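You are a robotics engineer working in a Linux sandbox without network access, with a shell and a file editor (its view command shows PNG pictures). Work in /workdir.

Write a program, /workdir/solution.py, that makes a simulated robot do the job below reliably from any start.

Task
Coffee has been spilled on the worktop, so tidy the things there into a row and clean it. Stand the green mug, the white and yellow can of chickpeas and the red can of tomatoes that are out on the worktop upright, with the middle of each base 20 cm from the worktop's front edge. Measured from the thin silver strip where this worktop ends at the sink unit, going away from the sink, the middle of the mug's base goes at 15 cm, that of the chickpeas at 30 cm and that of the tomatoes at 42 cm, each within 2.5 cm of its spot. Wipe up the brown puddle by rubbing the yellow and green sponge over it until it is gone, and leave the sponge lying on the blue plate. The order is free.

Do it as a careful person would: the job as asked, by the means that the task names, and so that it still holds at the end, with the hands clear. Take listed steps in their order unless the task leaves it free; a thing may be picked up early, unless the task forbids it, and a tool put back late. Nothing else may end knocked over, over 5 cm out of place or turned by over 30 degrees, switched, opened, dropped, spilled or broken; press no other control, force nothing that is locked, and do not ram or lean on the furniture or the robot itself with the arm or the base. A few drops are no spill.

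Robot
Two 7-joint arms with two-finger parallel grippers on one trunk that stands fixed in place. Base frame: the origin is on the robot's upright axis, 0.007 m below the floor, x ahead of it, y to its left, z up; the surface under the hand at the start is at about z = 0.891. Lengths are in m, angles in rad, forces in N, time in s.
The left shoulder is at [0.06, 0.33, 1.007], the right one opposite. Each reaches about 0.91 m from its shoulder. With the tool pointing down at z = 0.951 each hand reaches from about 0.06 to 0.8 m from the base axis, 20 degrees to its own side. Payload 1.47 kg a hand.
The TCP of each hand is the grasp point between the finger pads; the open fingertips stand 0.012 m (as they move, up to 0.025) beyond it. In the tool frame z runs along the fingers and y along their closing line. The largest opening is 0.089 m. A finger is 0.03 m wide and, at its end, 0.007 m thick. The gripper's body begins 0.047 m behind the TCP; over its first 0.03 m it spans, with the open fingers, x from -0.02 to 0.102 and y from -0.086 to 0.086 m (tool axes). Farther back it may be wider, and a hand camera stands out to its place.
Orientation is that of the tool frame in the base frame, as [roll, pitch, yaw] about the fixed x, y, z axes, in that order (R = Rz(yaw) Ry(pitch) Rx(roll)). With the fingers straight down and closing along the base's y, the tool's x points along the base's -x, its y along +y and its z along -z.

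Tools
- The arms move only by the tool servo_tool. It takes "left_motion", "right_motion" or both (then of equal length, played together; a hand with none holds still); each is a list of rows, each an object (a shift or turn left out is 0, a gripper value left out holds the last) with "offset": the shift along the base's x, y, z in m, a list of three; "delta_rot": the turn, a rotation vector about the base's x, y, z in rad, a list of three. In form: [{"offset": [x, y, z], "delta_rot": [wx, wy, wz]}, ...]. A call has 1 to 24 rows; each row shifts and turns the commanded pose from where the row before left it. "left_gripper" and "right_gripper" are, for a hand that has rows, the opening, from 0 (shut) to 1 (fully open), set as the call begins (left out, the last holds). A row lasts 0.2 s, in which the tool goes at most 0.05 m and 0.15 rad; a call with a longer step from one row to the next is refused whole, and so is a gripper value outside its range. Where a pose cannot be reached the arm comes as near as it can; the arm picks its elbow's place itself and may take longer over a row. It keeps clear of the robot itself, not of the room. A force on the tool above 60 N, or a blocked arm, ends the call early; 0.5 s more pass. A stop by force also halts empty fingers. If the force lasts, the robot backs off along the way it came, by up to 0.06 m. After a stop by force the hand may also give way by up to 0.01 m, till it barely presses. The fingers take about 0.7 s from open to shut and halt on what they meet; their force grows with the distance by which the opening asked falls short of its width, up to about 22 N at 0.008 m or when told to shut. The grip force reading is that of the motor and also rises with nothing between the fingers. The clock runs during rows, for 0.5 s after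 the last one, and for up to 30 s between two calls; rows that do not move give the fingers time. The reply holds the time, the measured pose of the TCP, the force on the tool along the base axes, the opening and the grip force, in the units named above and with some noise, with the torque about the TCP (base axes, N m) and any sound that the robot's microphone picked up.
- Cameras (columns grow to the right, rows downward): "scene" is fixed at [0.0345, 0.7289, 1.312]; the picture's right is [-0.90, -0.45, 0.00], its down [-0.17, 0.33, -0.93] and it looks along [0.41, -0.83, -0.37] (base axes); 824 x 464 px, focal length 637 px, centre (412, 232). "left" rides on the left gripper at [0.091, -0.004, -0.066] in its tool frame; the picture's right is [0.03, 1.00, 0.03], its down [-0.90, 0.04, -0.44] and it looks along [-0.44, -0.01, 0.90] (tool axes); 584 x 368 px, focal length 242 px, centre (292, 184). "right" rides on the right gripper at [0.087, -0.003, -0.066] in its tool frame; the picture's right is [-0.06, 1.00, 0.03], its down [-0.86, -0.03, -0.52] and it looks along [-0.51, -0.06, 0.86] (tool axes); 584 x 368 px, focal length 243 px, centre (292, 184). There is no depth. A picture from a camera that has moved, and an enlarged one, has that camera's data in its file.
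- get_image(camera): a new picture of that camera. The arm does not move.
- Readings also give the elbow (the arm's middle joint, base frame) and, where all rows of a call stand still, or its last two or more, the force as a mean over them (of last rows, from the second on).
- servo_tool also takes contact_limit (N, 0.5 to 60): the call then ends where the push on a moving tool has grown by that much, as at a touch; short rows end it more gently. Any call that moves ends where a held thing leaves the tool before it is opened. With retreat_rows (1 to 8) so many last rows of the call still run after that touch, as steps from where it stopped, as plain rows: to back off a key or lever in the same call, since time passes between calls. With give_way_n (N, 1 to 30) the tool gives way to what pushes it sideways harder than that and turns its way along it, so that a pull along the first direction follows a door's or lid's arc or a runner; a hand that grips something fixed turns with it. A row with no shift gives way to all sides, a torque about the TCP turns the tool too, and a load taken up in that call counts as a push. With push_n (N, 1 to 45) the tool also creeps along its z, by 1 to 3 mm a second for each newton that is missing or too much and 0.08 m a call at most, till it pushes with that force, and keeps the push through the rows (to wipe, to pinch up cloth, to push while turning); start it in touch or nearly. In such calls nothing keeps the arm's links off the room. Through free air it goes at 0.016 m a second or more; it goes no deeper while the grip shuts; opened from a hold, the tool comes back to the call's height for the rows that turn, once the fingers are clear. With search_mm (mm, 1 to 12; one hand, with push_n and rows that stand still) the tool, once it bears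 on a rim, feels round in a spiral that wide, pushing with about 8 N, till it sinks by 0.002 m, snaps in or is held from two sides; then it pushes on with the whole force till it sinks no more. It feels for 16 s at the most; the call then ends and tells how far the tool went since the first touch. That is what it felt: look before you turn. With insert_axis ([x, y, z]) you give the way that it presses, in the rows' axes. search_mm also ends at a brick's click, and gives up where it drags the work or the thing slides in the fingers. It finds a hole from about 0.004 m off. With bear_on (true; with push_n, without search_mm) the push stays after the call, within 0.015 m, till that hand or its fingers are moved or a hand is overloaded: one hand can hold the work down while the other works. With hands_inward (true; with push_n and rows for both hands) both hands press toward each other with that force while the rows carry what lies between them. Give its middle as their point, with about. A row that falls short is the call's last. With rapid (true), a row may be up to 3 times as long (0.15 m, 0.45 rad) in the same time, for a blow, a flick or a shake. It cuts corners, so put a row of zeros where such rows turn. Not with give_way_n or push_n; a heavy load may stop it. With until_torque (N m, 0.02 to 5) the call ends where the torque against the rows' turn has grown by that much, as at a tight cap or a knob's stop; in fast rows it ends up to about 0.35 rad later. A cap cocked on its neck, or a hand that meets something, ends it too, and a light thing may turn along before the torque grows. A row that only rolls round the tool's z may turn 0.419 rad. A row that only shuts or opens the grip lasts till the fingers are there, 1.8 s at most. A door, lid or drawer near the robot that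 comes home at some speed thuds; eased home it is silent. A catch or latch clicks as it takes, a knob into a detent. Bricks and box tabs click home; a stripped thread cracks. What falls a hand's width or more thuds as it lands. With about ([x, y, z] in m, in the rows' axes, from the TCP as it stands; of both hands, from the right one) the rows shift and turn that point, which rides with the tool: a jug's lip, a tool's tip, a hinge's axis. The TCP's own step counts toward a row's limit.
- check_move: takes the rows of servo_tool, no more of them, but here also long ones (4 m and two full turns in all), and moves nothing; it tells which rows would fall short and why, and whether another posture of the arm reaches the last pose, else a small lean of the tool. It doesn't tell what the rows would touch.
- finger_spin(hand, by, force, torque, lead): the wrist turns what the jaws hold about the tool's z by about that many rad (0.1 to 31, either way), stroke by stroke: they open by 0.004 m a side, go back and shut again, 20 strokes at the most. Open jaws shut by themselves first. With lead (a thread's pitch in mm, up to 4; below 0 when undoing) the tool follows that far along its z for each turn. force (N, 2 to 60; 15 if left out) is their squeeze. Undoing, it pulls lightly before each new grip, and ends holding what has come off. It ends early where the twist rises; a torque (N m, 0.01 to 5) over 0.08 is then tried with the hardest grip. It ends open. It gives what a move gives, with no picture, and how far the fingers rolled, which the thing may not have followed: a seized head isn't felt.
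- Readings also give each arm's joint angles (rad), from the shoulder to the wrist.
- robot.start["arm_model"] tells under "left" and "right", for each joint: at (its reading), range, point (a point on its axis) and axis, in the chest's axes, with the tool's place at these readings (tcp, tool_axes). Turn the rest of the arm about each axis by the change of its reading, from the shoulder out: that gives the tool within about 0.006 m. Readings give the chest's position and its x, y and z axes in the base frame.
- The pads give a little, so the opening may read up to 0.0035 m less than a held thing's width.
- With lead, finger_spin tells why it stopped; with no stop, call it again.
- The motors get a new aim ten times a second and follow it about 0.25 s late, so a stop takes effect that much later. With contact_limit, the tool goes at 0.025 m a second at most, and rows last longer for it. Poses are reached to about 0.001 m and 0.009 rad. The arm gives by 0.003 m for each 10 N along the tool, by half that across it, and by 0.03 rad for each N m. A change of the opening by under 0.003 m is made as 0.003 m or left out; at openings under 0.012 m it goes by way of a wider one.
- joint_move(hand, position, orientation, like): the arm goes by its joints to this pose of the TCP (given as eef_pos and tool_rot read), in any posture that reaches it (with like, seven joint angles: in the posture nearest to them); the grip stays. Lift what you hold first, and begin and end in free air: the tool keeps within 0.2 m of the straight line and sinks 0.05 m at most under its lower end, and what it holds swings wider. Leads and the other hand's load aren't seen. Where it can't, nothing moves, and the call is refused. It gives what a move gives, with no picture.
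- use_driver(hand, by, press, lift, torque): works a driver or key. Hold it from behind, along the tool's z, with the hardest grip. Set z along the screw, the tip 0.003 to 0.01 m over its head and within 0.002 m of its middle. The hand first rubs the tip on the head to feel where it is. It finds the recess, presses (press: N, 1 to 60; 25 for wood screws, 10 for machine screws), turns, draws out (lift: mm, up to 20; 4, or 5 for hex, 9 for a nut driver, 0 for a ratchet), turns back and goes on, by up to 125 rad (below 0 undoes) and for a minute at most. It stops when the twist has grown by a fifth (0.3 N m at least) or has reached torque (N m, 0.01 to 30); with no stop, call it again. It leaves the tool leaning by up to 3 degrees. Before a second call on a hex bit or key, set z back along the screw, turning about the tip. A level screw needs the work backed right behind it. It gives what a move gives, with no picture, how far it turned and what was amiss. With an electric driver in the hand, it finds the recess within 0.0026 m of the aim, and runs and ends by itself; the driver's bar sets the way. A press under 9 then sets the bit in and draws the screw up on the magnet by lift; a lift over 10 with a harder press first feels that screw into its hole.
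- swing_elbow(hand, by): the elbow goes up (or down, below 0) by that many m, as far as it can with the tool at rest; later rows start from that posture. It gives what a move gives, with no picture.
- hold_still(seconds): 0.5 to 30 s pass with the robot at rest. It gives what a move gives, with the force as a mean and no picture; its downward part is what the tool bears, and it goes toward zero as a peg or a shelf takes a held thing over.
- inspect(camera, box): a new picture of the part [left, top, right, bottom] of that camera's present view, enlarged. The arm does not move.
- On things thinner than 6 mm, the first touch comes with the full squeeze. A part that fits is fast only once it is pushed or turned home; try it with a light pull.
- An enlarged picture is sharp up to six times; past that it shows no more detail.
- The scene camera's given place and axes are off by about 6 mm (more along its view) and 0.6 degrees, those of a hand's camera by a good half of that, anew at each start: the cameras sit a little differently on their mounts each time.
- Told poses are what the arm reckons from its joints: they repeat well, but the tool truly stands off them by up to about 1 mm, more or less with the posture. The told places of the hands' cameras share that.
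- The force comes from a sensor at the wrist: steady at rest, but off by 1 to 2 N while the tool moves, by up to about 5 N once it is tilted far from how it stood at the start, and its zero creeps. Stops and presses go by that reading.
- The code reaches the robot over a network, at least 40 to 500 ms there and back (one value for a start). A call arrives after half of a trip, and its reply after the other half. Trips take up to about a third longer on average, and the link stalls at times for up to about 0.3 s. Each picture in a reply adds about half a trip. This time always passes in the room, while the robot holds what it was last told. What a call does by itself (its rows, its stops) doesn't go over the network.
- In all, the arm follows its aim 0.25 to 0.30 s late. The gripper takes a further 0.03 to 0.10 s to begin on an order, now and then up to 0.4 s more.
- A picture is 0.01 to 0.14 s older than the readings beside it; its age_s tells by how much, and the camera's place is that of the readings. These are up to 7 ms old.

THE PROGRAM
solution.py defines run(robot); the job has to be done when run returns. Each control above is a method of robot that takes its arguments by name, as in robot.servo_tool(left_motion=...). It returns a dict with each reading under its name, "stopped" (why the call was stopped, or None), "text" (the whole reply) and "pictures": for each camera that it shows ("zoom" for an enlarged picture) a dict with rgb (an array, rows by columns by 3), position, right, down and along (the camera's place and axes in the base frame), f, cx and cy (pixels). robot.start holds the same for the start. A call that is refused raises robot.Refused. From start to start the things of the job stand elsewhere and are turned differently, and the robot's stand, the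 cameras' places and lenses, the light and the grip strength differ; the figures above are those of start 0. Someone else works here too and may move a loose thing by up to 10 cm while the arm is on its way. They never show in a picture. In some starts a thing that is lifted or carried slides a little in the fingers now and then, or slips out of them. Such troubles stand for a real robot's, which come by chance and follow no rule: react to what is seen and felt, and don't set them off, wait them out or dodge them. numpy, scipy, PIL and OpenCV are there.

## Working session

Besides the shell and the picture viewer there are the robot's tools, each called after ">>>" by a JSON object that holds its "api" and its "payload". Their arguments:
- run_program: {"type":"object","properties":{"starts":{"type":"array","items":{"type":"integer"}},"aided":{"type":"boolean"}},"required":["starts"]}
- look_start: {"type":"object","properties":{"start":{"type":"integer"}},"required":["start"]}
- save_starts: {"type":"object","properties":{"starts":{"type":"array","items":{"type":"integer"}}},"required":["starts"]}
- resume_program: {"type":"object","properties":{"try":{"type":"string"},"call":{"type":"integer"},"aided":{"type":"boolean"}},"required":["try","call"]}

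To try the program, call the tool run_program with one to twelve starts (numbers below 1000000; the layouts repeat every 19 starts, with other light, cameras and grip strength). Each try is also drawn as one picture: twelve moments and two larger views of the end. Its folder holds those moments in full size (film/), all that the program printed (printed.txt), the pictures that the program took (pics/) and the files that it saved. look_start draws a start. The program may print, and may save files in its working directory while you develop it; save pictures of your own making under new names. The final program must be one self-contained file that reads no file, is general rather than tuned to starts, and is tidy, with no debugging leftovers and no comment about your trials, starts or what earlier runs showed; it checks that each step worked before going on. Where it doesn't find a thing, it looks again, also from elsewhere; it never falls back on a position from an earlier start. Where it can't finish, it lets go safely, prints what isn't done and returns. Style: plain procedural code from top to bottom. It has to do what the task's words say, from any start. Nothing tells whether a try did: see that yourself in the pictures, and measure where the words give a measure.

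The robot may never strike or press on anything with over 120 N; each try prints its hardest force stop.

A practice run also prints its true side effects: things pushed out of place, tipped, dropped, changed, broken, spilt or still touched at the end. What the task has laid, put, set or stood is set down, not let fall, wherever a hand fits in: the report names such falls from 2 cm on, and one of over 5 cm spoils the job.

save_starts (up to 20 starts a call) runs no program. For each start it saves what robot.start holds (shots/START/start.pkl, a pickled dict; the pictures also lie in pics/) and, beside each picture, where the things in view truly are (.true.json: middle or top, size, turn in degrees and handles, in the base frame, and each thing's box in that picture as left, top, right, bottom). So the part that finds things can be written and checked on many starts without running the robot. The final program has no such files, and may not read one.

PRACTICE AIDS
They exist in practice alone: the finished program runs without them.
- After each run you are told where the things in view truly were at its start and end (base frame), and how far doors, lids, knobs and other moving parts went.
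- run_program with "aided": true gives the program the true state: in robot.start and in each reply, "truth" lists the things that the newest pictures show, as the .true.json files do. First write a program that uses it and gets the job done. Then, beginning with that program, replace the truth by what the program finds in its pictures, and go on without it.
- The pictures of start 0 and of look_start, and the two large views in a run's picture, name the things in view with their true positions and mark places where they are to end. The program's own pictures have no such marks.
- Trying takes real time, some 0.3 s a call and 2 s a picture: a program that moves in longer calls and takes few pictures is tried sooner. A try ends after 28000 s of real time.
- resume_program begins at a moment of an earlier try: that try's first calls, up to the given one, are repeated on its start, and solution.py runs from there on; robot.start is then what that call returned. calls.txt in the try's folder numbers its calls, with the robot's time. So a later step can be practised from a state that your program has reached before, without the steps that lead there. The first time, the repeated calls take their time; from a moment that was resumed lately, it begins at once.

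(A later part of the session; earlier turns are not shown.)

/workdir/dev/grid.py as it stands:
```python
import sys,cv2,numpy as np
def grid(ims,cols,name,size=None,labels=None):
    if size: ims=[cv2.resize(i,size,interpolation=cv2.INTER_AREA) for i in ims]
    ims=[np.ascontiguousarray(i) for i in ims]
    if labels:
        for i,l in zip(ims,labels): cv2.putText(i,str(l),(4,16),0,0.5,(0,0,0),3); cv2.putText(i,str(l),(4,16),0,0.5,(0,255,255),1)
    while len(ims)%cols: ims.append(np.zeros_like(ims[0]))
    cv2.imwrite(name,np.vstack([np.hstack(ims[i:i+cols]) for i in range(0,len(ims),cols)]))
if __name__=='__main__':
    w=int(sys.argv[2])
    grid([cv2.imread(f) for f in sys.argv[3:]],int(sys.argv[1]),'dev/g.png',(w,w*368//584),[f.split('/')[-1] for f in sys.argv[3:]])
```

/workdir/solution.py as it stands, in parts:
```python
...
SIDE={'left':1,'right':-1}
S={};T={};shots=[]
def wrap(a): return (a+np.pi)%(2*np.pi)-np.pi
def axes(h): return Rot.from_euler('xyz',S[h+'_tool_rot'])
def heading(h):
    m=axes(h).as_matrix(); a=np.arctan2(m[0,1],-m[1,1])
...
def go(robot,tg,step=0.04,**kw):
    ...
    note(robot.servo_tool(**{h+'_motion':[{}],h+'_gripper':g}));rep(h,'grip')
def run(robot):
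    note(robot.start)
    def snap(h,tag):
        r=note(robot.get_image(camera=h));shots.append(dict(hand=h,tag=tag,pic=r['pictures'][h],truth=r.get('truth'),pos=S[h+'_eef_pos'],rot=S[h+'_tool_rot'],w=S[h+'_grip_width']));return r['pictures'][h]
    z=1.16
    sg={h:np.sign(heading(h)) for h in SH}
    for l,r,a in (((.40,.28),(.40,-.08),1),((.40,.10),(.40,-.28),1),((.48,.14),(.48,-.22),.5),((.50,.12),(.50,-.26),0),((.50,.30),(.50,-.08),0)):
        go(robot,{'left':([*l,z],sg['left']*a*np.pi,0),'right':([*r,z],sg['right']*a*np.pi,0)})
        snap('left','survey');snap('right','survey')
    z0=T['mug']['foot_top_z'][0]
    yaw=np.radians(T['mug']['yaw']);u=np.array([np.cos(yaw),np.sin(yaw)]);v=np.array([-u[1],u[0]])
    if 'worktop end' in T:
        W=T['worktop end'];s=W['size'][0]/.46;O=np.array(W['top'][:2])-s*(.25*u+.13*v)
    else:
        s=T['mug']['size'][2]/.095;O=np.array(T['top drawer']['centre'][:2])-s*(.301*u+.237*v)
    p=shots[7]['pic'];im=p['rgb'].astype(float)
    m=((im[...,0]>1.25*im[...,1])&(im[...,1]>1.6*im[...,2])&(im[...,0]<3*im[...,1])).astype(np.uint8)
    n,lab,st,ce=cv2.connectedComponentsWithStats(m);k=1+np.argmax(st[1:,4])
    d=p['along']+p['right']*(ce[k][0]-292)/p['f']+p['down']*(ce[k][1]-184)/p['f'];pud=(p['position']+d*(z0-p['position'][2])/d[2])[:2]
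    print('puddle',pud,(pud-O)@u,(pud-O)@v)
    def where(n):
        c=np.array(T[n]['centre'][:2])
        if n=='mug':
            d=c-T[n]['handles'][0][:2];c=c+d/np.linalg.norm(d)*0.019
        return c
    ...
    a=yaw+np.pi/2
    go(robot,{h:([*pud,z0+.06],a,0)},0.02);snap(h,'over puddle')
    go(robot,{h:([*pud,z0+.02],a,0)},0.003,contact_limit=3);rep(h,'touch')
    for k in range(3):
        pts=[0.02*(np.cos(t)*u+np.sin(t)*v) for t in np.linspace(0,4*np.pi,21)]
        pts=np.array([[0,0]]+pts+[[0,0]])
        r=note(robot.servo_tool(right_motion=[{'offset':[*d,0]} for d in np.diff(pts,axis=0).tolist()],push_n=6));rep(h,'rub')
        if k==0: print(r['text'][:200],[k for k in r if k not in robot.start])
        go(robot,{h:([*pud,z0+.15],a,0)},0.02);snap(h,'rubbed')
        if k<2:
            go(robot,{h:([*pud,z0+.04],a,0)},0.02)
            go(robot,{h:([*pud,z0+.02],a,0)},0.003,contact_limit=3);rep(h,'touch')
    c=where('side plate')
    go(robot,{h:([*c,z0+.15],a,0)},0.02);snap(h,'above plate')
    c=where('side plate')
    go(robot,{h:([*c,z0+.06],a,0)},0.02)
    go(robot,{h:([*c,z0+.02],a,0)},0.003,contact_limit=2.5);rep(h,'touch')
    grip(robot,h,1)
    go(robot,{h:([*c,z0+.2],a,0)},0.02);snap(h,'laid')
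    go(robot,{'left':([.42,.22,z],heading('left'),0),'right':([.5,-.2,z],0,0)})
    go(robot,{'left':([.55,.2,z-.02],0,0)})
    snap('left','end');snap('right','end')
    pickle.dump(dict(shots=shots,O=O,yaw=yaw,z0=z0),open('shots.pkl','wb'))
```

View /workdir/dev/g.png

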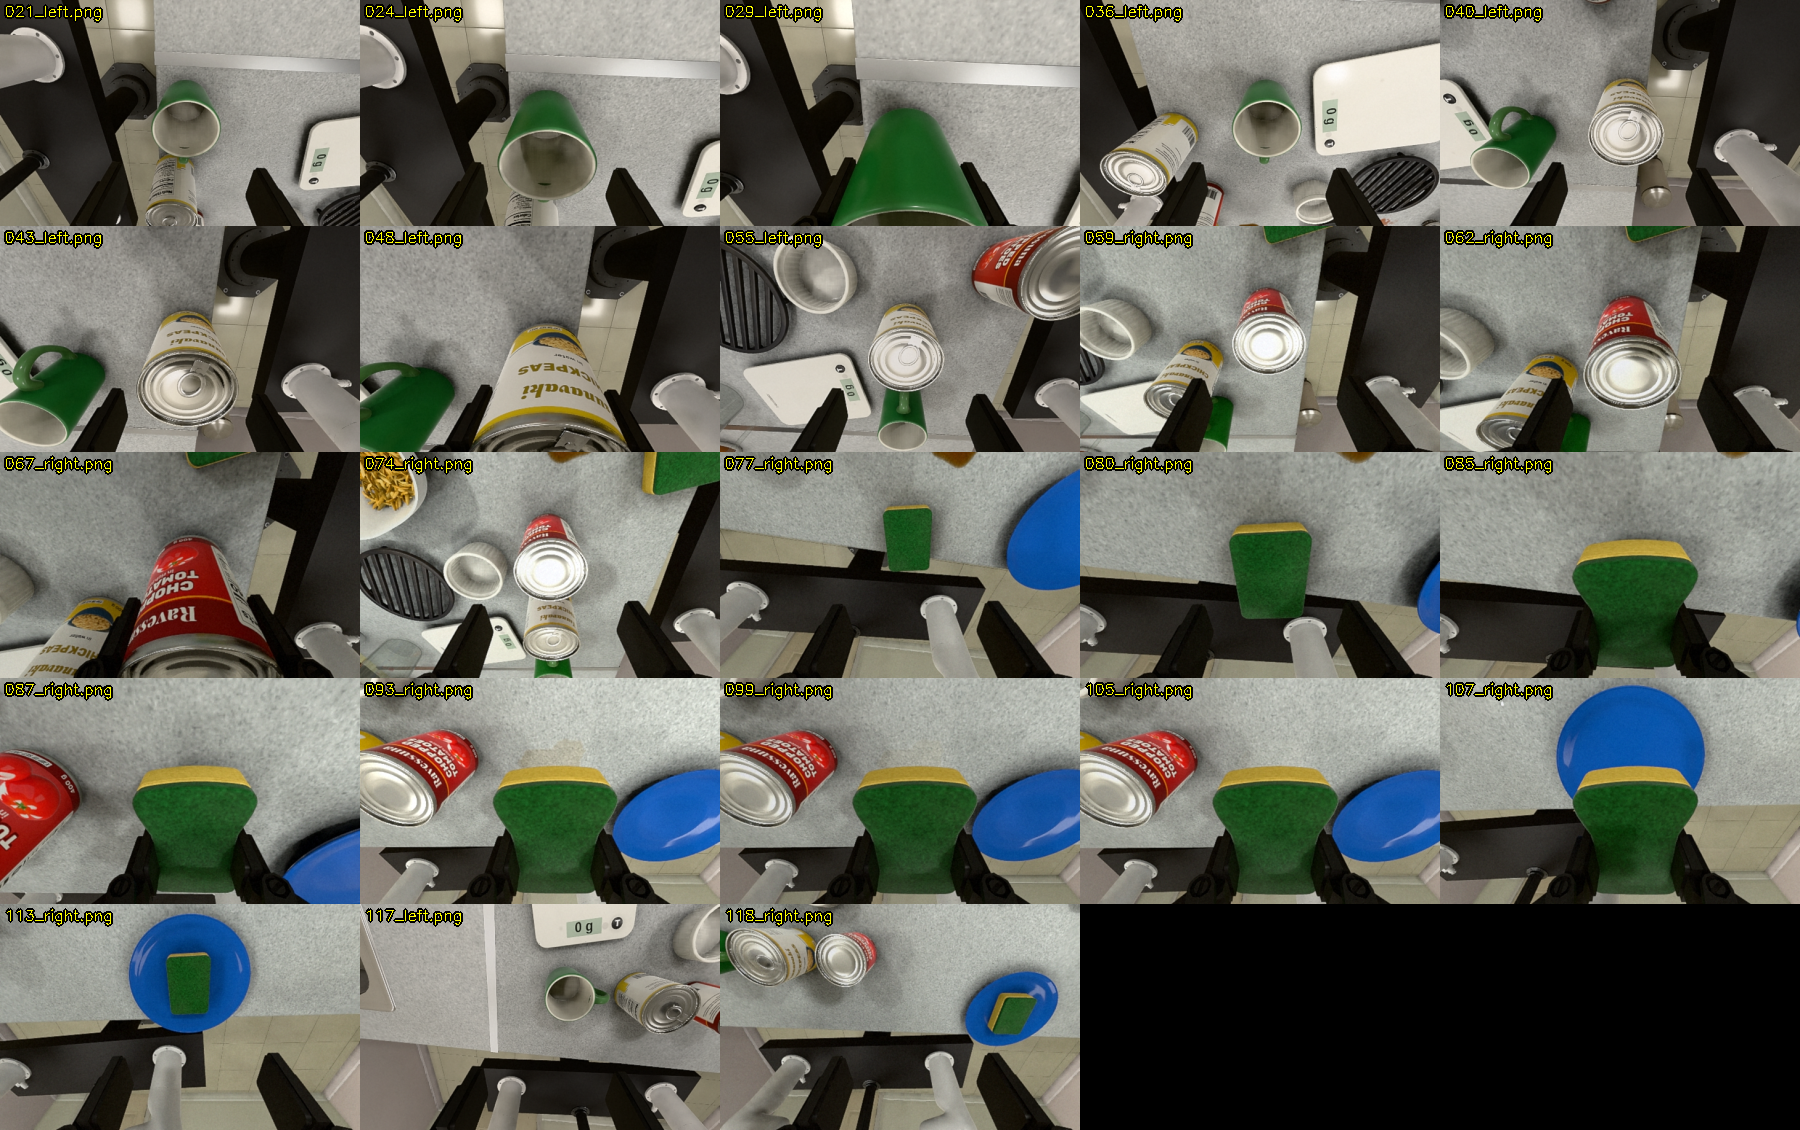

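```bash
cd /workdir && python3 - <<'E'
s=open('solution.py').read()
s=s.replace("S={};T={};shots=[]","S={};T={};shots=[]\ndef print(*a):\n    open('log.txt','a').write(' '.join(map(str,a))+'\\n')")
s=s.replace("go(robot,{h:([*pud,z0+.15],a,0)},0.02);snap(h,'rubbed')","go(robot,{h:([*pud,z0+.06],a,0)},0.02);go(robot,{h:([*(pud-.06*v),z0+.15],a,0)},0.02);snap(h,'rubbed')")
s=s.replace("def run(robot):\n","def run(robot):\n    try: job(robot)\n    finally: pickle.dump(dict(shots=shots,**G),open('shots.pkl','wb'))\nG={}\ndef job(robot):\n")
s=s.replace("    pickle.dump(dict(shots=shots,O=O,yaw=yaw,z0=z0),open('shots.pkl','wb'))\n","")
s=s.replace("    p=shots[7]['pic']","    G.update(O=O,yaw=yaw,z0=z0)\n    p=shots[7]['pic']")
s=s.replace("im[...,0]>1.25*im[...,1]","im[...,0]>1.2*im[...,1]")
open('solution.py','w').write(s)
E
cp solution.py dev/aided.py
```

```text
(no output)
```

>>> {"api": "run_program", "payload": {"starts": [2,3,4,5,7,8,9,10,13,15,16,18], "aided": true}}

```text
start 2: the program ran to its end; ended at 164 s after 101 calls; force stops 0; side effects: sponge was laid on the spill, not wiped over it; picture: runs/005_start2/film.png
truly, at the start (base frame, m): mug middle [0.503, 0.27, 0.948], turned -87.0 degrees; worktop end top [0.513, 0.134, 0.901], turned -87.0 degrees; can of chickpeas middle [0.476, 0.144, 0.952], turned -177.0 degrees; can of tomatoes middle [0.494, 0.002, 0.954], turned 174.0 degrees; sponge middle [0.452, -0.156, 0.917]; side plate middle [0.508, -0.347, 0.911], turned -92.0 degrees; cheese bowl middle [0.751, -0.086, 0.934], turned -123.0 degrees; seasoning dish middle [0.717, 0.066, 0.924], turned -87.0 degrees; tongs middle [0.757, -0.253, 0.916], turned 35.0 degrees; kitchen scale tare button middle [0.735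, 0.176, 0.92], slid to -0.0 (shut 0.0, open 0.002)
truly, at the end (base frame, m): mug middle [0.579, 0.22, 0.948], turned -86.0 degrees; worktop end top [0.513, 0.134, 0.901], turned -87.0 degrees; can of chickpeas middle [0.586, 0.088, 0.952], turned -177.0 degrees; can of tomatoes middle [0.593, -0.033, 0.954], turned 174.0 degrees; sponge middle [0.509, -0.348, 0.923]; side plate middle [0.508, -0.347, 0.911], turned -92.0 degrees; kitchen scale tare button middle [0.735, 0.176, 0.92], slid to -0.0 (shut 0.0, open 0.002); seasoning dish middle [0.717, 0.066, 0.924], turned -87.0 degrees; kitchen scale middle [0.789, 0.263, 0.91], turned -64.0 degrees; tongs middle [0.757, -0.253, 0.916], turned 35.0 degrees; cheese bowl middle [0.751, -0.086, 0.934], turned -123.0 degrees
truly, parts that move: kitchen scale tare button slides from 0 (shut) to 2 (open) mm: -0 at the start, -0 to -0 on the way, -0 at the end; top drawer slides from 0 (shut) to 475 (open) mm: 0 at the start, 0 to 0 on the way, 0 at the end; minus key slides from 0 (shut) to 2 (open) mm: -0 at the start, -0 to -0 on the way, -0 at the end

start 3: the program ran to its end; ended at 151 s after 99 calls; force stops 0; side effects: none; picture: runs/005_start3/film.png
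truly, at the start (base frame, m): mug middle [0.451, 0.291, 0.941], turned -91.0 degrees; worktop end top [0.472, 0.127, 0.894], turned -91.0 degrees; can of chickpeas middle [0.446, 0.108, 0.952], turned -19.0 degrees; can of tomatoes middle [0.422, -0.024, 0.948], turned -61.0 degrees; sponge middle [0.395, -0.168, 0.91]; side plate middle [0.435, -0.369, 0.903], turned -100.0 degrees; kitchen scale tare button middle [0.664, 0.223, 0.913], slid to -0.0 (shut 0.0, open 0.002); tongs middle [0.705, -0.32, 0.908], turned -11.0 degrees; cheese bowl middle [0.736, -0.17, 0.926], turned -134.0 degrees; seasoning dish middle [0.679, 0.074, 0.916], turned -135.0 degrees
truly, at the end (base frame, m): mug middle [0.544, 0.206, 0.941], turned -91.0 degrees; worktop end top [0.472, 0.127, 0.894], turned -91.0 degrees; can of chickpeas middle [0.541, 0.075, 0.952], turned -18.0 degrees; can of tomatoes middle [0.54, -0.045, 0.948], turned -62.0 degrees; sponge middle [0.437, -0.368, 0.916]; side plate middle [0.435, -0.369, 0.903], turned -100.0 degrees; seasoning dish middle [0.679, 0.074, 0.916], turned -135.0 degrees; kitchen scale middle [0.759, 0.261, 0.902], turned -101.0 degrees; cheese bowl middle [0.736, -0.17, 0.926], turned -134.0 degrees; tongs middle [0.705, -0.32, 0.908], turned -11.0 degrees; minus key middle [0.687, -0.535, 0.955], slid to -0.0 (shut 0.0, open 0.002)
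truly, parts that move: kitchen scale tare button slides from 0 (shut) to 2 (open) mm: -0 at the start, -0 to -0 on the way, -0 at the end; top drawer slides from 0 (shut) to 475 (open) mm: 0 at the start, 0 to 0 on the way, 0 at the end; minus key slides from 0 (shut) to 2 (open) mm: -0 at the start, -0 to -0 on the way, -0 at the end

start 4: the program ran to its end; ended at 182 s after 100 calls; force stops 0; side effects: sponge was laid on the spill, not wiped over it; picture: runs/005_start4/film.png
truly, at the start (base frame, m): mug middle [0.391, 0.296, 0.951], turned -89.0 degrees; worktop end top [0.465, 0.18, 0.904], turned -89.0 degrees; can of chickpeas middle [0.397, 0.159, 0.96], turned 142.0 degrees; can of tomatoes middle [0.394, 0.033, 0.963], turned 112.0 degrees; sponge middle [0.401, -0.063, 0.92]; side plate middle [0.454, -0.322, 0.914], turned -91.0 degrees; cheese bowl middle [0.665, -0.13, 0.936], turned -98.0 degrees; kitchen scale tare button middle [0.642, 0.243, 0.923], slid to -0.0 (shut 0.0, open 0.002); seasoning dish middle [0.675, 0.145, 0.927], turned -99.0 degrees
truly, at the end (base frame, m): mug middle [0.534, 0.263, 0.951], turned -89.0 degrees; worktop end top [0.465, 0.18, 0.904], turned -89.0 degrees; can of chickpeas middle [0.536, 0.13, 0.96], turned 142.0 degrees; can of tomatoes middle [0.538, 0.011, 0.963], turned 112.0 degrees; sponge middle [0.453, -0.322, 0.926]; side plate middle [0.456, -0.322, 0.914], turned -91.0 degrees; kitchen scale tare button middle [0.642, 0.243, 0.923], slid to -0.0 (shut 0.0, open 0.002); seasoning dish middle [0.675, 0.145, 0.927], turned -99.0 degrees; cheese bowl middle [0.665, -0.13, 0.936], turned -98.0 degrees; kitchen scale middle [0.724, 0.303, 0.913], turned -86.0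 degrees; tongs middle [0.745, -0.278, 0.919], turned -4.0 degrees; minus key middle [0.696, -0.477, 0.965], slid to -0.0 (shut 0.0, open 0.002); trivet middle [0.874, 0.062, 0.913], turned -101.0 degrees
truly, parts that move: kitchen scale tare button slides from 0 (shut) to 2 (open) mm: -0 at the start, -0 to -0 on the way, -0 at the end; top drawer slides from 0 (shut) to 475 (open) mm: 0 at the start, 0 to 0 on the way, 0 at the end; minus key slides from 0 (shut) to 2 (open) mm: -0 at the start, -0 to -0 on the way, -0 at the end

start 5: the program ran to its end; ended at 175 s after 99 calls; force stops 0; side effects: none; picture: runs/005_start5/film.png
truly, at the start (base frame, m): mug middle [0.388, 0.372, 0.957], turned -90.0 degrees; worktop end top [0.48, 0.186, 0.91], turned -90.0 degrees; can of chickpeas middle [0.42, 0.224, 0.968], turned 6.0 degrees; can of tomatoes middle [0.388, 0.077, 0.964], turned -175.0 degrees; sponge middle [0.41, -0.075, 0.926]; side plate middle [0.455, -0.3, 0.92], turned -99.0 degrees; minus key middle [0.701, -0.474, 0.971], slid to -0.0 (shut 0.0, open 0.002); tongs middle [0.73, -0.213, 0.925], turned 17.0 degrees; cheese bowl middle [0.693, -0.105, 0.943], turned -94.0 degrees; heat key middle [0.701, -0.581, 0.971], slid to -0.0 (shut 0.0, open 0.002); seasoning dish middle [0.664, 0.087, 0.933], turned -126.0 degrees; kitchen scale tare button middle [0.667, 0.3, 0.929], slid to -0.0 (shut 0.0, open 0.002); power key middle [0.701, -0.615, 0.971], slid to -0.0 (shut 0.0, open 0.002)
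truly, at the end (base frame, m): mug middle [0.55, 0.269, 0.957], turned -90.0 degrees; worktop end top [0.48, 0.186, 0.91], turned -90.0 degrees; can of chickpeas middle [0.551, 0.137, 0.968], turned 6.0 degrees; can of tomatoes middle [0.55, 0.016, 0.964], turned -175.0 degrees; sponge middle [0.456, -0.3, 0.932]; side plate middle [0.455, -0.3, 0.92], turned -99.0 degrees; kitchen scale tare button middle [0.667, 0.3, 0.929], slid to -0.0 (shut 0.0, open 0.002); seasoning dish middle [0.664, 0.087, 0.933], turned -126.0 degrees; cheese bowl middle [0.693, -0.105, 0.943], turned -94.0 degrees; tongs middle [0.73, -0.213, 0.925], turned 17.0 degrees; kitchen scale middle [0.758, 0.345, 0.919], turned -96.0 degrees; trivet middle [0.866, 0.044, 0.919], turned -121.0 degrees
truly, parts that move: minus key slides from 0 (shut) to 2 (open) mm: -0 at the start, -0 to -0 on the way, -0 at the end; heat key slides from 0 (shut) to 2 (open) mm: -0 at the start, -0 to -0 on the way, -0 at the end; kitchen scale tare button slides from 0 (shut) to 2 (open) mm: -0 at the start, -0 to -0 on the way, -0 at the end; power key slides from 0 (shut) to 2 (open) mm: -0 at the start, -0 to -0 on the way, -0 at the end; top drawer slides from 0 (shut) to 475 (open) mm: 0 at the start, 0 to 0 on the way, 0 at the end; plus key slides from 0 (shut) to 2 (open) mm: -0 at the start, -0 to -0 on the way, -0 at the end

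start 7: the program ran to its end; ended at 188 s after 111 calls; force stops 0; side effects: sponge tipped; sponge is still touched; sponge was dropped, not set down; sponge was laid on the spill, not wiped over it; picture: runs/005_start7/film.png
truly, at the start (base frame, m): mug middle [0.518, 0.286, 0.954], turned -94.0 degrees; worktop end top [0.537, 0.125, 0.907], turned -94.0 degrees; can of chickpeas middle [0.497, 0.105, 0.959], turned 136.0 degrees; can of tomatoes middle [0.467, -0.011, 0.966], turned -94.0 degrees; sponge middle [0.423, -0.136, 0.923]; side plate middle [0.503, -0.381, 0.917], turned 89.0 degrees
truly, at the end (base frame, m): mug middle [0.613, 0.202, 0.954], turned -94.0 degrees; worktop end top [0.537, 0.125, 0.907], turned -94.0 degrees; can of chickpeas middle [0.603, 0.07, 0.959], turned 135.0 degrees; can of tomatoes middle [0.595, -0.048, 0.966], turned -94.0 degrees; sponge middle [-0.038, 0.192, 0.756]; side plate middle [0.503, -0.381, 0.917], turned 89.0 degrees; seasoning dish middle [0.748, 0.063, 0.93], turned -59.0 degrees; kitchen scale middle [0.802, 0.249, 0.916], turned -100.0 degrees; top drawer middle [0.64, 0.067, 0.782], slid to 0.0 (shut 0.0, open 0.475); cheese bowl middle [0.753, -0.125, 0.94], turned -126.0 degrees
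truly, parts that move: kitchen scale tare button slides from 0 (shut) to 2 (open) mm: -0 at the start, -0 to -0 on the way, -0 at the end; top drawer slides from 0 (shut) to 475 (open) mm: 0 at the start, 0 to 0 on the way, 0 at the end; minus key slides from 0 (shut) to 2 (open) mm: -0 at the start, -0 to -0 on the way, -0 at the end; top pan unit pan drawer slides from 0 (shut) to 475 (open) mm: 0 at the start, 0 to 0 on the way, 0 at the end; plus key slides from 0 (shut) to 2 (open) mm: -0 at the start, -0 to -0 on the way, -0 at the end; second drawer slides from 0 (shut) to 475 (open) mm: 0 at the start, 0 to 0 on the way, 0 at the end

start 8: the program ran to its end; ended at 170 s after 99 calls; force stops 0; side effects: none; picture: runs/005_start8/film.png
truly, at the start (base frame, m): mug middle [0.461, 0.229, 0.926], turned -92.0 degrees; worktop end top [0.514, 0.082, 0.879], turned -92.0 degrees; can of chickpeas middle [0.458, 0.115, 0.933], turned 2.0 degrees; can of tomatoes middle [0.416, -0.038, 0.93], turned 165.0 degrees; sponge middle [0.436, -0.152, 0.895]; side plate middle [0.47, -0.42, 0.889], turned 89.0 degrees; kitchen scale tare button middle [0.674, 0.114, 0.898], slid to -0.0 (shut 0.0, open 0.002); top drawer middle [0.617, 0.029, 0.756], slid to 0.0 (shut 0.0, open 0.467); seasoning dish middle [0.726, -0.012, 0.902], turned -59.0 degrees; kitchen scale middle [0.759, 0.167, 0.888], turned -91.0 degrees
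truly, at the end (base frame, m): mug middle [0.589, 0.159, 0.926], turned -92.0 degrees; worktop end top [0.514, 0.082, 0.879], turned -92.0 degrees; can of chickpeas middle [0.584, 0.025, 0.933], turned 2.0 degrees; can of tomatoes middle [0.581, -0.093, 0.93], turned 166.0 degrees; sponge middle [0.471, -0.42, 0.901]; side plate middle [0.47, -0.42, 0.889], turned 89.0 degrees; kitchen scale tare button middle [0.674, 0.114, 0.898], slid to -0.0 (shut 0.0, open 0.002); kitchen scale middle [0.759, 0.167, 0.888], turned -91.0 degrees; cheese bowl middle [0.759, -0.222, 0.911], turned -53.0 degrees; seasoning dish middle [0.726, -0.012, 0.902], turned -59.0 degrees; tongs middle [0.786, -0.357, 0.894], turned -9.0 degrees
truly, parts that move: kitchen scale tare button slides from 0 (shut) to 2 (open) mm: -0 at the start, -0 to -0 on the way, -0 at the end; top drawer slides from 0 (shut) to 467 (open) mm: 0 at the start, 0 to 0 on the way, 0 at the end; second drawer slides from 0 (shut) to 467 (open) mm: 0 at the start, 0 to 0 on the way, 0 at the end

start 9: the program ran to its end; ended at 192 s after 99 calls; force stops 0; side effects: none; picture: runs/005_start9/film.png
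truly, at the start (base frame, m): mug middle [0.48, 0.363, 0.957], turned -85.0 degrees; can of chickpeas middle [0.463, 0.191, 0.968], turned 95.0 degrees; can of tomatoes middle [0.497, 0.059, 0.967], turned -95.0 degrees; sponge middle [0.475, -0.067, 0.925]; side plate middle [0.569, -0.274, 0.919], turned -100.0 degrees
truly, at the end (base frame, m): mug middle [0.587, 0.32, 0.957], turned -85.0 degrees; worktop end top [0.527, 0.229, 0.909], turned -85.0 degrees; can of chickpeas middle [0.598, 0.189, 0.968], turned 95.0 degrees; can of tomatoes middle [0.609, 0.071, 0.967], turned -95.0 degrees; sponge middle [0.568, -0.273, 0.932]; side plate middle [0.569, -0.274, 0.919], turned -100.0 degrees; seasoning dish middle [0.74, 0.226, 0.932], turned -72.0 degrees; kitchen scale tare button middle [0.683, 0.353, 0.928], slid to -0.0 (shut 0.0, open 0.002); top drawer middle [0.64, 0.188, 0.781], slid to 0.0 (shut 0.0, open 0.484); kitchen scale middle [0.777, 0.396, 0.918], turned -98.0 degrees; cheese bowl middle [0.792, -0.012, 0.942], turned -68.0 degrees; tongs middle [0.836, -0.224, 0.924], turned 17.0 degrees
truly, parts that move: kitchen scale tare button slides from 0 (shut) to 2 (open) mm: -0 at the start, -0 to -0 on the way, -0 at the end; top drawer slides from 0 (shut) to 484 (open) mm: 0 at the start, 0 to 0 on the way, 0 at the end; minus key slides from 0 (shut) to 2 (open) mm: -0 at the start, -0 to -0 on the way, -0 at the end; plus key slides from 0 (shut) to 2 (open) mm: -0 at the start, -0 to -0 on the way, -0 at the end; second drawer slides from 0 (shut) to 484 (open) mm: 0 at the start, 0 to 0 on the way, 0 at the end; top pan unit pan drawer slides from 0 (shut) to 484 (open) mm: 0 at the start, 0 to 0 on the way, 0 at the end; heat key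 slides from 0 (shut) to 2 (open) mm: -0 at the start, -0 to -0 on the way, -0 at the end; power key slides from 0 (shut) to 2 (open) mm: -0 at the start, -0 to -0 on the way, -0 at the end

start 10: the program ran to its end; ended at 152 s after 99 calls; force stops 0; side effects: none; picture: runs/005_start10/film.png
truly, at the start (base frame, m): mug middle [0.457, 0.248, 0.951], turned -94.0 degrees; worktop end top [0.509, 0.069, 0.903], turned -94.0 degrees; can of chickpeas middle [0.472, 0.068, 0.957], turned 88.0 degrees; can of tomatoes middle [0.433, -0.079, 0.958], turned 150.0 degrees; sponge middle [0.41, -0.257, 0.92]; side plate middle [0.452, -0.432, 0.913], turned -91.0 degrees; seasoning dish middle [0.686, -0.007, 0.926], turned -133.0 degrees
truly, at the end (base frame, m): mug middle [0.626, 0.144, 0.951], turned -81.0 degrees; worktop end top [0.509, 0.069, 0.903], turned -94.0 degrees; can of chickpeas middle [0.575, 0.014, 0.957], turned 88.0 degrees; can of tomatoes middle [0.567, -0.106, 0.958], turned 150.0 degrees; sponge middle [0.453, -0.433, 0.926]; side plate middle [0.453, -0.433, 0.913], turned -91.0 degrees; kitchen scale tare button middle [0.765, 0.086, 0.922], slid to -0.0 (shut 0.0, open 0.002); seasoning dish middle [0.686, -0.007, 0.926], turned -133.0 degrees; kitchen scale middle [0.8, 0.182, 0.912], turned -53.0 degrees; cheese bowl middle [0.758, -0.23, 0.936], turned -134.0 degrees; tongs middle [0.754, -0.356, 0.918], turned -15.0 degrees
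truly, parts that move: top drawer slides from 0 (shut) to 475 (open) mm: 0 at the start, 0 to 0 on the way, 0 at the end; kitchen scale tare button slides from 0 (shut) to 2 (open) mm: -0 at the start, -0 to -0 on the way, -0 at the end

start 13: the program ran to its end; ended at 153 s after 99 calls; force stops 0; side effects: none; picture: runs/005_start13/film.png
truly, at the start (base frame, m): mug middle [0.452, 0.326, 0.952], turned -95.0 degrees; worktop end top [0.481, 0.153, 0.904], turned -95.0 degrees; can of chickpeas middle [0.405, 0.14, 0.96], turned -132.0 degrees; can of tomatoes middle [0.385, -0.003, 0.964], turned -41.0 degrees; sponge middle [0.377, -0.157, 0.921]; side plate middle [0.424, -0.334, 0.914], turned -82.0 degrees; cheese bowl middle [0.667, -0.137, 0.937], turned -65.0 degrees; seasoning dish middle [0.667, 0.081, 0.927], turned -128.0 degrees
truly, at the end (base frame, m): mug middle [0.558, 0.226, 0.952], turned -96.0 degrees; worktop end top [0.481, 0.153, 0.904], turned -95.0 degrees; can of chickpeas middle [0.547, 0.098, 0.96], turned -131.0 degrees; can of tomatoes middle [0.536, -0.022, 0.964], turned -41.0 degrees; sponge middle [0.424, -0.334, 0.927]; side plate middle [0.425, -0.334, 0.914], turned -82.0 degrees; kitchen scale tare button middle [0.693, 0.186, 0.923], slid to -0.0 (shut 0.0, open 0.002); seasoning dish middle [0.667, 0.081, 0.927], turned -128.0 degrees; cheese bowl middle [0.667, -0.137, 0.937], turned -65.0 degrees; kitchen scale middle [0.786, 0.228, 0.913], turned -98.0 degrees; tongs middle [0.734, -0.248, 0.919], turned 35.0 degrees; top drawer middle [0.582, 0.094, 0.779], slid to 0.0 (shut 0.0, open 0.475); trivet middle [0.813, 0.008, 0.913], turned -56.0 degrees; minus key middle [0.64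, -0.524, 0.966], slid to -0.0 (shut 0.0, open 0.002)
truly, parts that move: kitchen scale tare button slides from 0 (shut) to 2 (open) mm: -0 at the start, -0 to -0 on the way, -0 at the end; minus key slides from 0 (shut) to 2 (open) mm: -0 at the start, -0 to -0 on the way, -0 at the end; top drawer slides from 0 (shut) to 475 (open) mm: 0 at the start, 0 to 0 on the way, 0 at the end; plus key slides from 0 (shut) to 2 (open) mm: -0 at the start, -0 to -0 on the way, -0 at the end; heat key slides from 0 (shut) to 2 (open) mm: -0 at the start, -0 to -0 on the way, -0 at the end; top pan unit pan drawer slides from 0 (shut) to 475 (open) mm: 0 at the start, 0 to 0 on the way, 0 at the end; power key slides from 0 (shut) to 2 (open) mm: -0 at the start, -0 to -0 on the way, -0 at the end; second drawer slides from 0 (shut) to 475 (open) mm: 0 at the start, 0 to 0 on the way, 0 at the end

start 15: the program ran to its end; ended at 150 s after 99 calls; force stops 0; side effects: none; picture: runs/005_start15/film.png
truly, at the start (base frame, m): mug middle [0.499, 0.402, 0.953], turned -83.0 degrees; worktop end top [0.522, 0.246, 0.906], turned -83.0 degrees; can of chickpeas middle [0.477, 0.252, 0.961], turned 16.0 degrees; can of tomatoes middle [0.503, 0.125, 0.962], turned -69.0 degrees; sponge middle [0.483, -0.033, 0.922]; side plate middle [0.556, -0.272, 0.916], turned 106.0 degrees
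truly, at the end (base frame, m): mug middle [0.582, 0.335, 0.953], turned -83.0 degrees; worktop end top [0.522, 0.246, 0.906], turned -83.0 degrees; can of chickpeas middle [0.598, 0.205, 0.961], turned 16.0 degrees; can of tomatoes middle [0.612, 0.086, 0.962], turned -69.0 degrees; sponge middle [0.556, -0.271, 0.928]; side plate middle [0.556, -0.272, 0.916], turned 106.0 degrees; seasoning dish middle [0.734, 0.212, 0.929], turned -88.0 degrees; cheese bowl middle [0.788, 0.026, 0.939], turned -73.0 degrees; top drawer middle [0.634, 0.209, 0.78], slid to 0.0 (shut 0.0, open 0.475); kitchen scale middle [0.796, 0.377, 0.915], turned -87.0 degrees; minus key middle [0.817, -0.384, 0.967], slid to -0.0 (shut 0.0, open 0.002); tongs middle [0.851, -0.123, 0.921], turned 16.0 degrees; trivet middle [0.931, 0.15, 0.915], turned -38.0 degrees
truly, parts that move: kitchen scale tare button slides from 0 (shut) to 2 (open) mm: -0 at the start, -0 to -0 on the way, -0 at the end; top drawer slides from 0 (shut) to 475 (open) mm: 0 at the start, 0 to 0 on the way, 0 at the end; minus key slides from 0 (shut) to 2 (open) mm: -0 at the start, -0 to -0 on the way, -0 at the end; plus key slides from 0 (shut) to 2 (open) mm: -0 at the start, -0 to -0 on the way, -0 at the end; heat key slides from 0 (shut) to 2 (open) mm: -0 at the start, -0 to -0 on the way, -0 at the end; top pan unit pan drawer slides from 0 (shut) to 475 (open) mm: 0 at the start, 0 to 0 on the way, 0 at the end; second drawer slides from 0 (shut) to 475 (open) mm: 0 at the start, 0 to 0 on the way, 0 at the end; middle pan unit pan drawer slides from 0 (shut) to 475 (open) mm: 0 at the start, 0 to 0 on the way, 0 at the end

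start 16: the program ran to its end; ended at 161 s after 99 calls; force stops 0; side effects: none; picture: runs/005_start16/film.png
truly, at the start (base frame, m): mug middle [0.501, 0.233, 0.951], turned -96.0 degrees; worktop end top [0.509, 0.051, 0.904], turned -96.0 degrees; can of chickpeas middle [0.455, 0.011, 0.957], turned 162.0 degrees; can of tomatoes middle [0.435, -0.082, 0.962], turned -96.0 degrees; sponge middle [0.38, -0.204, 0.92]; side plate middle [0.439, -0.462, 0.914], turned -102.0 degrees; kitchen scale tare button middle [0.711, 0.058, 0.923], slid to -0.0 (shut 0.0, open 0.002); seasoning dish middle [0.72, -0.057, 0.927], turned -86.0 degrees; kitchen scale middle [0.782, 0.132, 0.913], turned -76.0 degrees; top drawer middle [0.61, -0.01, 0.778], slid to 0.0 (shut 0.0, open 0.475)
truly, at the end (base frame, m): mug middle [0.588, 0.124, 0.951], turned -96.0 degrees; worktop end top [0.509, 0.051, 0.904], turned -96.0 degrees; can of chickpeas middle [0.572, -0.005, 0.957], turned 162.0 degrees; can of tomatoes middle [0.56, -0.125, 0.962], turned -95.0 degrees; sponge middle [0.439, -0.461, 0.926]; side plate middle [0.439, -0.462, 0.914], turned -102.0 degrees; kitchen scale middle [0.782, 0.132, 0.913], turned -76.0 degrees; seasoning dish middle [0.72, -0.057, 0.927], turned -86.0 degrees; cheese bowl middle [0.772, -0.252, 0.937], turned -100.0 degrees; tongs middle [0.788, -0.367, 0.919], turned -5.0 degrees; top drawer middle [0.61, -0.01, 0.778], slid to 0.0 (shut 0.0, open 0.475)
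truly, parts that move: kitchen scale tare button slides from 0 (shut) to 2 (open) mm: -0 at the start, -0 to -0 on the way, -0 at the end; top drawer slides from 0 (shut) to 475 (open) mm: 0 at the start, 0 to 0 on the way, 0 at the end; minus key slides from 0 (shut) to 2 (open) mm: -0 at the start, -0 to -0 on the way, -0 at the end; top pan unit pan drawer slides from 0 (shut) to 475 (open) mm: 0 at the start, 0 to 0 on the way, 0 at the end; second drawer slides from 0 (shut) to 475 (open) mm: 0 at the start, 0 to 0 on the way, 0 at the end; middle pan unit pan drawer slides from 0 (shut) to 475 (open) mm: 0 at the start, 0 to 0 on the way, 0 at the end

start 18: the program ran to its end; ended at 183 s after 99 calls; force stops 0; side effects: none; picture: runs/005_start18/film.png
truly, at the start (base frame, m): mug middle [0.423, 0.342, 0.948], turned -92.0 degrees; can of chickpeas middle [0.407, 0.178, 0.955], turned 165.0 degrees; can of tomatoes middle [0.422, 0.077, 0.954], turned -89.0 degrees; sponge middle [0.419, -0.063, 0.917]; side plate middle [0.453, -0.386, 0.91], turned 94.0 degrees; cheese bowl middle [0.737, -0.11, 0.933], turned -74.0 degrees; seasoning dish middle [0.688, 0.046, 0.923], turned -71.0 degrees
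truly, at the end (base frame, m): mug middle [0.55, 0.238, 0.948], turned -92.0 degrees; worktop end top [0.477, 0.16, 0.9], turned -92.0 degrees; can of chickpeas middle [0.545, 0.112, 0.955], turned 169.0 degrees; can of tomatoes middle [0.54, -0.012, 0.954], turned -89.0 degrees; sponge middle [0.453, -0.386, 0.923]; side plate middle [0.453, -0.386, 0.91], turned 94.0 degrees; seasoning dish middle [0.688, 0.046, 0.923], turned -71.0 degrees; kitchen scale middle [0.765, 0.269, 0.909], turned -61.0 degrees; cheese bowl middle [0.737, -0.11, 0.933], turned -74.0 degrees; tongs middle [0.772, -0.312, 0.915], turned 6.0 degrees; top drawer middle [0.582, 0.106, 0.775], slid to 0.0 (shut 0.0, open 0.475); minus key middle [0.678, -0.507, 0.962], slid to -0.0 (shut 0.0, open 0.002)
truly, parts that move: kitchen scale tare button slides from 0 (shut) to 2 (open) mm: -0 at the start, -0 to -0 on the way, -0 at the end; minus key slides from 0 (shut) to 2 (open) mm: -0 at the start, -0 to -0 on the way, -0 at the end; top drawer slides from 0 (shut) to 475 (open) mm: 0 at the start, 0 to 0 on the way, 0 at the end; plus key slides from 0 (shut) to 2 (open) mm: -0 at the start, -0 to -0 on the way, -0 at the end; heat key slides from 0 (shut) to 2 (open) mm: -0 at the start, -0 to -0 on the way, -0 at the end; top pan unit pan drawer slides from 0 (shut) to 475 (open) mm: 0 at the start, 0 to 0 on the way, 0 at the end; power key slides from 0 (shut) to 2 (open) mm: -0 at the start, -0 to -0 on the way, -0 at the end; second drawer slides from 0 (shut) to 475 (open) mm: 0 at the start, 0 to 0 on the way, 0 at the end
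```

```bash
cd /workdir; grep -H -E "puddle|MOVED" runs/005_start*/log.txt | cut -c10-110; echo; sed -n 1,14p runs/005_start10/log.txt | cut -c1-200; echo; grep -H -E "None$" runs/005_start*/log.txt | grep ERR | awk -F'[][]' '{split($2,a," "); if (a[1]^2+a[2]^2+a[3]^2>0.008^2) print}' | cut -c10-100; grep -h -o "stopped.*" runs/005_start*/log.txt | sed 's/row [0-9]*//' | cut -c1-160| sort | uniq -c
```

```text
start10/log.txt:puddle [ 0.53798497 -0.25161092] 0.5678080403246932 0.1812790561838739
start10/log.txt:MOVED mug [ 0.049 -0.027]
start13/log.txt:puddle [ 0.50229083 -0.17582186] 0.5757149733310526 0.17986852646809867
start15/log.txt:puddle [ 0.58943403 -0.0589842 ] 0.5609290307171604 0.1597631632237597
start16/log.txt:puddle [ 0.5258238  -0.27264584] 0.5701143038825818 0.18056184363768854
start18/log.txt:puddle [ 0.52315928 -0.16641894] 0.5746091603131946 0.18752301853497014
start2/log.txt:puddle [0.03081173 0.08093788] 0.2777536203289061 -0.3543045076318556
start3/log.txt:puddle [ 0.52046415 -0.19892106] 0.575025606568938 0.1841448759118366
start4/log.txt:puddle [0.09633059 0.04609046] 0.3774549803827795 -0.24095030636736062
start4/log.txt:MOVED can of chickpeas [ 0.056 -0.067]
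start5/log.txt:puddle [ 0.53601089 -0.13528978] 0.5712897804478029 0.1860108949376362
start7/log.txt:puddle [-0.01324032  0.04142611] 0.37175313517728464 -0.4130701431645734
start8/log.txt:puddle [ 0.30751768 -0.16926219] 0.5039674271841086 -0.06984847827001339
start9/log.txt:puddle [ 0.6068173  -0.09103481] 0.5806648211897874 0.1841641738532532

puddle [ 0.53798497 -0.25161092] 0.5678080403246932 0.1812790561838739
  ERR right [-0.0006 -0.0028 -0.0007] None
MOVED mug [ 0.049 -0.027]
  ERR left [-0.0022 -0.0001 -0.042 ] stopped in row 5 (left hand): the force on the tool changed by as much as was asked; the commanded pose now lies on the row's line, as far along as the tool got
down left 25.8 [0.5096, 0.24, 1.01] 1.5 F [-0.1, -0.4, 1.4] [0.06, -0.04, -0.01] w 0.0889 0.1 stopped in row 5 (left hand): the force on the tool changed by as much as was asked; the commanded pose no
grip left 27.5 [0.5081, 0.2392, 1.0081] 1.5 F [0.3, 0.2, 0.2] [-0.01, 0.09, 0.0] w 0.0073 27.7 None
  ERR left [-0.0049  0.0014 -0.0236] None
lift left 29.3 [0.5123, 0.2385, 1.0066] 1.5 F [-4.6, -0.1, 31.5] [0.05, 0.18, 0.01] w 0.0075 27.7 None
  ERR left [-0.002  -0.0008 -0.006 ] None
carried left 32.0 [0.5878, 0.1647, 0.989] 1.5 F [-2.3, 2.9, 35.4] [0.12, 0.04, -0.06] w 0.0073 28.0 None
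  ERR left [-0.0028  0.0001 -0.0263] stopped in row 3 (left hand): the force on the tool changed by as much as was asked; the commanded pose now lies on the row's line, as far along as the tool got
set left 33.2 [0.5886, 0.1638, 0.9883] 1.5 F [0.1, -0.4, 0.1] [0.1, -0.04, -0.02] w 0.0073 28.1 stopped in row 3 (left hand): the force on the tool changed by as much as was asked; the commanded pose 
grip left 34.7 [0.5885, 0.1647, 0.9882] 1.5 F [0.1, 0.1, 0.0] [-0.02, 0.01, 0.0] w 0.0889 0.1 None
mug off [ 0.03735907 -0.00108627]

start10/log.txt:  ERR left [-0.0049  0.0014 -0.0236] None
start7/log.txt:  ERR right [-0.0302  0.0011  0.0446] None
start7/log.txt:  ERR right [-0.0318  0.0018  0.0487] None
start7/log.txt:  ERR right [-0.0322  0.0026  0.0486] None
start7/log.txt:  ERR right [ 0.5419 -0.4228  0.0489] None
start7/log.txt:  ERR right [ 0.5419 -0.4228 -0.0411] None
start7/log.txt:  ERR right [ 0.5419 -0.4228 -0.0811] None
start7/log.txt:  ERR right [ 0.5417 -0.4228  0.0978] None
start7/log.txt:  ERR left [ 0.0563 -0.1876  0.0373] None
start7/log.txt:  ERR right [ 0.5387 -0.2418  0.1508] None
     56 stopped in  (left hand): the force on the tool changed by as much as was asked; the commanded pose now lies on the row's line, as far along as the tool got
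     88 stopped in  (right hand): the force on the tool changed by as much as was asked; the commanded pose now lies on the row's line, as far along as the tool got
```

```bash
cd /workdir && python3 - <<'E'
import pickle,glob,numpy as np,sys
sys.path.insert(0,'dev')
from grid import grid
for s,n in ((10,'mug'),(4,'can of chickpeas')):
    D=pickle.load(open(f'runs/005_start{s}/shots.pkl','rb'))
    for sh in D['shots'][8:18]:
        t=[t for t in sh['truth'] if t['name']==n]
        print(s,sh['tag'],sh['pos'],t and (t[0]['centre'],t[0]['yaw']))
ims=[];lab=[]
for s in (2,4,8,16):
    D=pickle.load(open(f'runs/005_start{s}/shots.pkl','rb'))
    for i in (0,4,8,1,7): ims.append(D['shots'][i]['pic']['rgb'][:,:,::-1]);lab.append((s,i))
grid(ims,5,'dev/g.png',(380,240),lab)
E
sed -n 14,24p runs/005_start10/calls.txt; grep -h -E "^(lift|carried|set)" runs/005_start*/log.txt | awk '{printf "%s %s %s %s | ", $1,$6,$11,$16; if ($1=="set") print ""}' | head -40
```

```text
10 survey [0.4995, 0.3004, 1.1607] ([0.457, 0.248, 0.951], -94.0)
10 survey [0.5004, -0.0817, 1.1595] ([0.457, 0.248, 0.951], -94.0)
10 above mug [0.4586, 0.2669, 1.0724] ([0.506, 0.221, 0.951], -94.0)
10 near mug [0.5083, 0.2398, 1.0195] ([0.533, 0.206, 0.951], -93.0)
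10 held mug [0.5123, 0.2385, 1.0066] ([0.551, 0.218, 0.951], -81.0)
10 placed mug [0.5888, 0.1648, 1.0717] ([0.626, 0.144, 0.951], -81.0)
10 above can of chickpeas [0.4709, 0.0676, 1.0725] ([0.626, 0.144, 0.951], -81.0)
10 near can of chickpeas [0.4716, 0.0682, 1.0343] ([0.626, 0.144, 0.951], -81.0)
10 held can of chickpeas [0.4719, 0.0682, 0.9964] ([0.626, 0.144, 0.951], -81.0)
10 placed can of chickpeas [0.575, 0.014, 1.0726] ([0.626, 0.144, 0.951], -81.0)
4 survey [0.501, 0.2983, 1.1603] ([0.397, 0.159, 0.96], 142.0)
4 survey [0.5004, -0.0815, 1.1602] ([0.397, 0.159, 0.96], 142.0)
4 above mug [0.3898, 0.3171, 1.0742] ([0.397, 0.159, 0.96], 142.0)
4 near mug [0.3902, 0.3154, 1.0207] ([0.397, 0.159, 0.96], 142.0)
4 held mug [0.3911, 0.3154, 0.9845] ([0.397, 0.159, 0.96], 142.0)
4 placed mug [0.5325, 0.2818, 1.0741] ([0.397, 0.159, 0.96], 142.0)
4 above can of chickpeas [0.3966, 0.1598, 1.074] ([0.453, 0.092, 0.96], 141.0)
4 near can of chickpeas [0.4525, 0.0923, 1.0377] ([0.453, 0.092, 0.96], 141.0)
4 held can of chickpeas [0.4531, 0.0912, 1.0014] ([0.453, 0.091, 0.976], 142.0)
4 placed can of chickpeas [0.5351, 0.1307, 1.0747] ([0.536, 0.13, 0.96], 142.0)
14 13.7 s get_image
15 13.9 s get_image
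16 17.4 s servo_tool
17 20.3 s servo_tool
18 20.4 s get_image
19 22.3 s servo_tool
20 24.0 s servo_tool
21 24.2 s get_image
22 25.8 s servo_tool
23 27.5 s servo_tool
24 29.3 s servo_tool
lift 1.0066] 31.5] 0.0075 | carried 0.989] 35.4] 0.0073 | set 0.9883] 0.1] 0.0073 | 
lift 0.9964] -4.1] 0.0692 | carried 0.9977] -3.6] 0.0692 | set 0.9817] -2.4] 0.0692 | 
lift 0.998] -3.7] 0.0689 | carried 0.9978] -3.7] 0.0689 | set 0.9827] -2.3] 0.0689 | 
lift 0.961] -0.2] 0.0447 | lift 0.9835] -2.9] 0.0768 | carried 0.9833] -2.9] 0.0768 | set 0.9694] -2.5] 0.0768 | 
lift 1.0001] -4.7] 0.0783 | carried 0.9993] -5.6] 0.0783 | set 0.9853] -5.0] 0.0783 | 
lift 1.0075] -5.3] 0.0772 | carried 1.0074] -5.4] 0.0772 | set 0.9942] -4.5] 0.0772 | 
lift 0.9615] -0.2] 0.0475 | lift 0.986] -2.6] 0.0768 | carried 0.9859] -2.6] 0.0768 | set 0.971] -2.0] 0.0768 | 
lift 1.0011] -4.7] 0.0772 | carried 1.0006] -4.4] 0.0772 | set 0.9869] -2.8] 0.0772 | 
lift 1.0031] -4.2] 0.0722 | carried 1.0027] -4.1] 0.0722 | set 0.9869] -2.4] 0.0722 | 
lift 0.9637] 0.0] 0.0468 | lift 0.9838] -3.1] 0.0769 | carried 0.9838] -3.0] 0.0769 | set 0.9688] -2.0] 0.0769 | 
lift 0.994] -4.2] 0.0749 | carried 0.9946] -4.1] 0.0749 | set 0.9791] -2.7] 0.0749 | 
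lift 1.0049] -4.9] 0.0707 | carried 1.0055] -4.3] 0.0707 | set 0.9923] -2.8] 0.0707 | 
lift 0.9618] -0.2] 0.0472 | lift 0.9799] -3.2] 0.0768 | carried 0.9794] -2.8] 0.0768 | set 0.9657] -2.2] 0.0768 | 
lift 0.9938] -5.2] 0.0796 | carried 0.9946] 3.1] 0.0792 | set 0.9945] 0.0] 0.0792 | 
lift 0.9916] -5.5] 0.0803 | carried 0.991] -5.1] 0.0803 | set 0.9778] -5.2] 0.0803 | 
lift 0.9578] 0.2] 0.0468 | lift 0.9811] -2.9] 0.0769 | carried 0.9811] -2.5] 0.0769 | set 0.9655] -1.9] 0.0769 | 
lift 0.988] -3.8] 0.0716 | carried 0.9891] -3.4] 0.0716 | set 0.9737] -2.5] 0.0716 | 
lift 0.9923] -3.9] 0.0704 | carried 0.9916] -3.9] 0.0704 | set 0.9769] -2.0] 0.0704 | 
lift 0.9589] -0.4] 0.0471 | lift 0.9729] -3.1] 0.0768 | carried 0.9726] -3.0] 0.0768 | set 0.9581] -2.2] 0.0768 | 
lift 0.9958] -4.4] 0.0708 | carried 0.9957] -3.9] 0.0708 | set 0.981] -3.1] 0.0708 | 
lift 0.9878] -4.0] 0.0737 | carried 0.9879] -3.8] 0.0737 | set 0.9737] -2.2] 0.0737 | 
lift 0.951] 0.1] 0.0468 | lift 0.9845] -2.2] 0.0767 | carried 0.9841] -2.2] 0.0767 | set 0.9691] -1.8] 0.0767 | 
lift 1.0014] -5.1] 0.077 | carried 1.0014] -5.0] 0.077 | set 0.9856] -3.6] 0.077 | 
lift 1.0065] -4.6] 0.072 | carried 1.0054] -4.8] 0.072 | set 0.9926] -2.7] 0.072 | 
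lift 0.9619] -0.2] 0.0475 | lift 0.9898] -3.4] 0.0768 | carried 0.99] -2.9] 0.0768 | set 0.9752] -1.9] 0.0768 | 
lift 1.0114] -4.5] 0.072 | carried 1.012] -4.0] 0.072 | set 0.9975] -2.5] 0.072 | 
lift 1.0015] -5.1] 0.0795 | carried 1.0025] -5.0] 0.0795 | set 0.9869] -4.7] 0.0795 | 
lift 0.9682] -0.4] 0.0472 | lift 0.9869] -3.4] 0.0768 | carried 0.9869] -3.3] 0.0768 | set 0.9726] -2.1] 0.0768 | 
lift 0.9956] -3.9] 0.0696 | carried 0.9941] -3.7] 0.0696 | set 0.9801] -2.5] 0.0696 | 
lift 1.0095] -5.7] 0.0808 | carried 1.0096] -5.7] 0.0808 | set 0.9953] -4.4] 0.0808 | 
lift 0.9652] -0.2] 0.0464 | lift 0.9587] -3.0] 0.0756 | carried 0.9589] 4.4] 0.0761 | set 0.959] -1.5] 0.0761 | 
lift 0.972] -5.6] 0.078 | carried 0.9717] -5.2] 0.078 | set 0.957] -4.7] 0.078 | 
lift 0.9658] -4.4] 0.0713 | carried 0.9658] -4.7] 0.0713 | set 0.9497] -2.7] 0.0713 | 
lift 0.9375] -0.5] 0.0475 | lift 0.9913] -3.3] 0.0785 | carried 0.9909] -3.3] 0.0785 | set 0.9759] -2.0] 0.0785 | 
lift 1.0119] -5.0] 0.0792 | carried 1.0112] -5.1] 0.0792 | set 0.9971] -4.8] 0.0792 | 
lift 1.0115] -4.0] 0.0709 | carried 1.0115] -3.6] 0.0709 | set 0.9963] -2.4] 0.0709 | 
lift 0.9667] -0.2] 0.0464 | 
```

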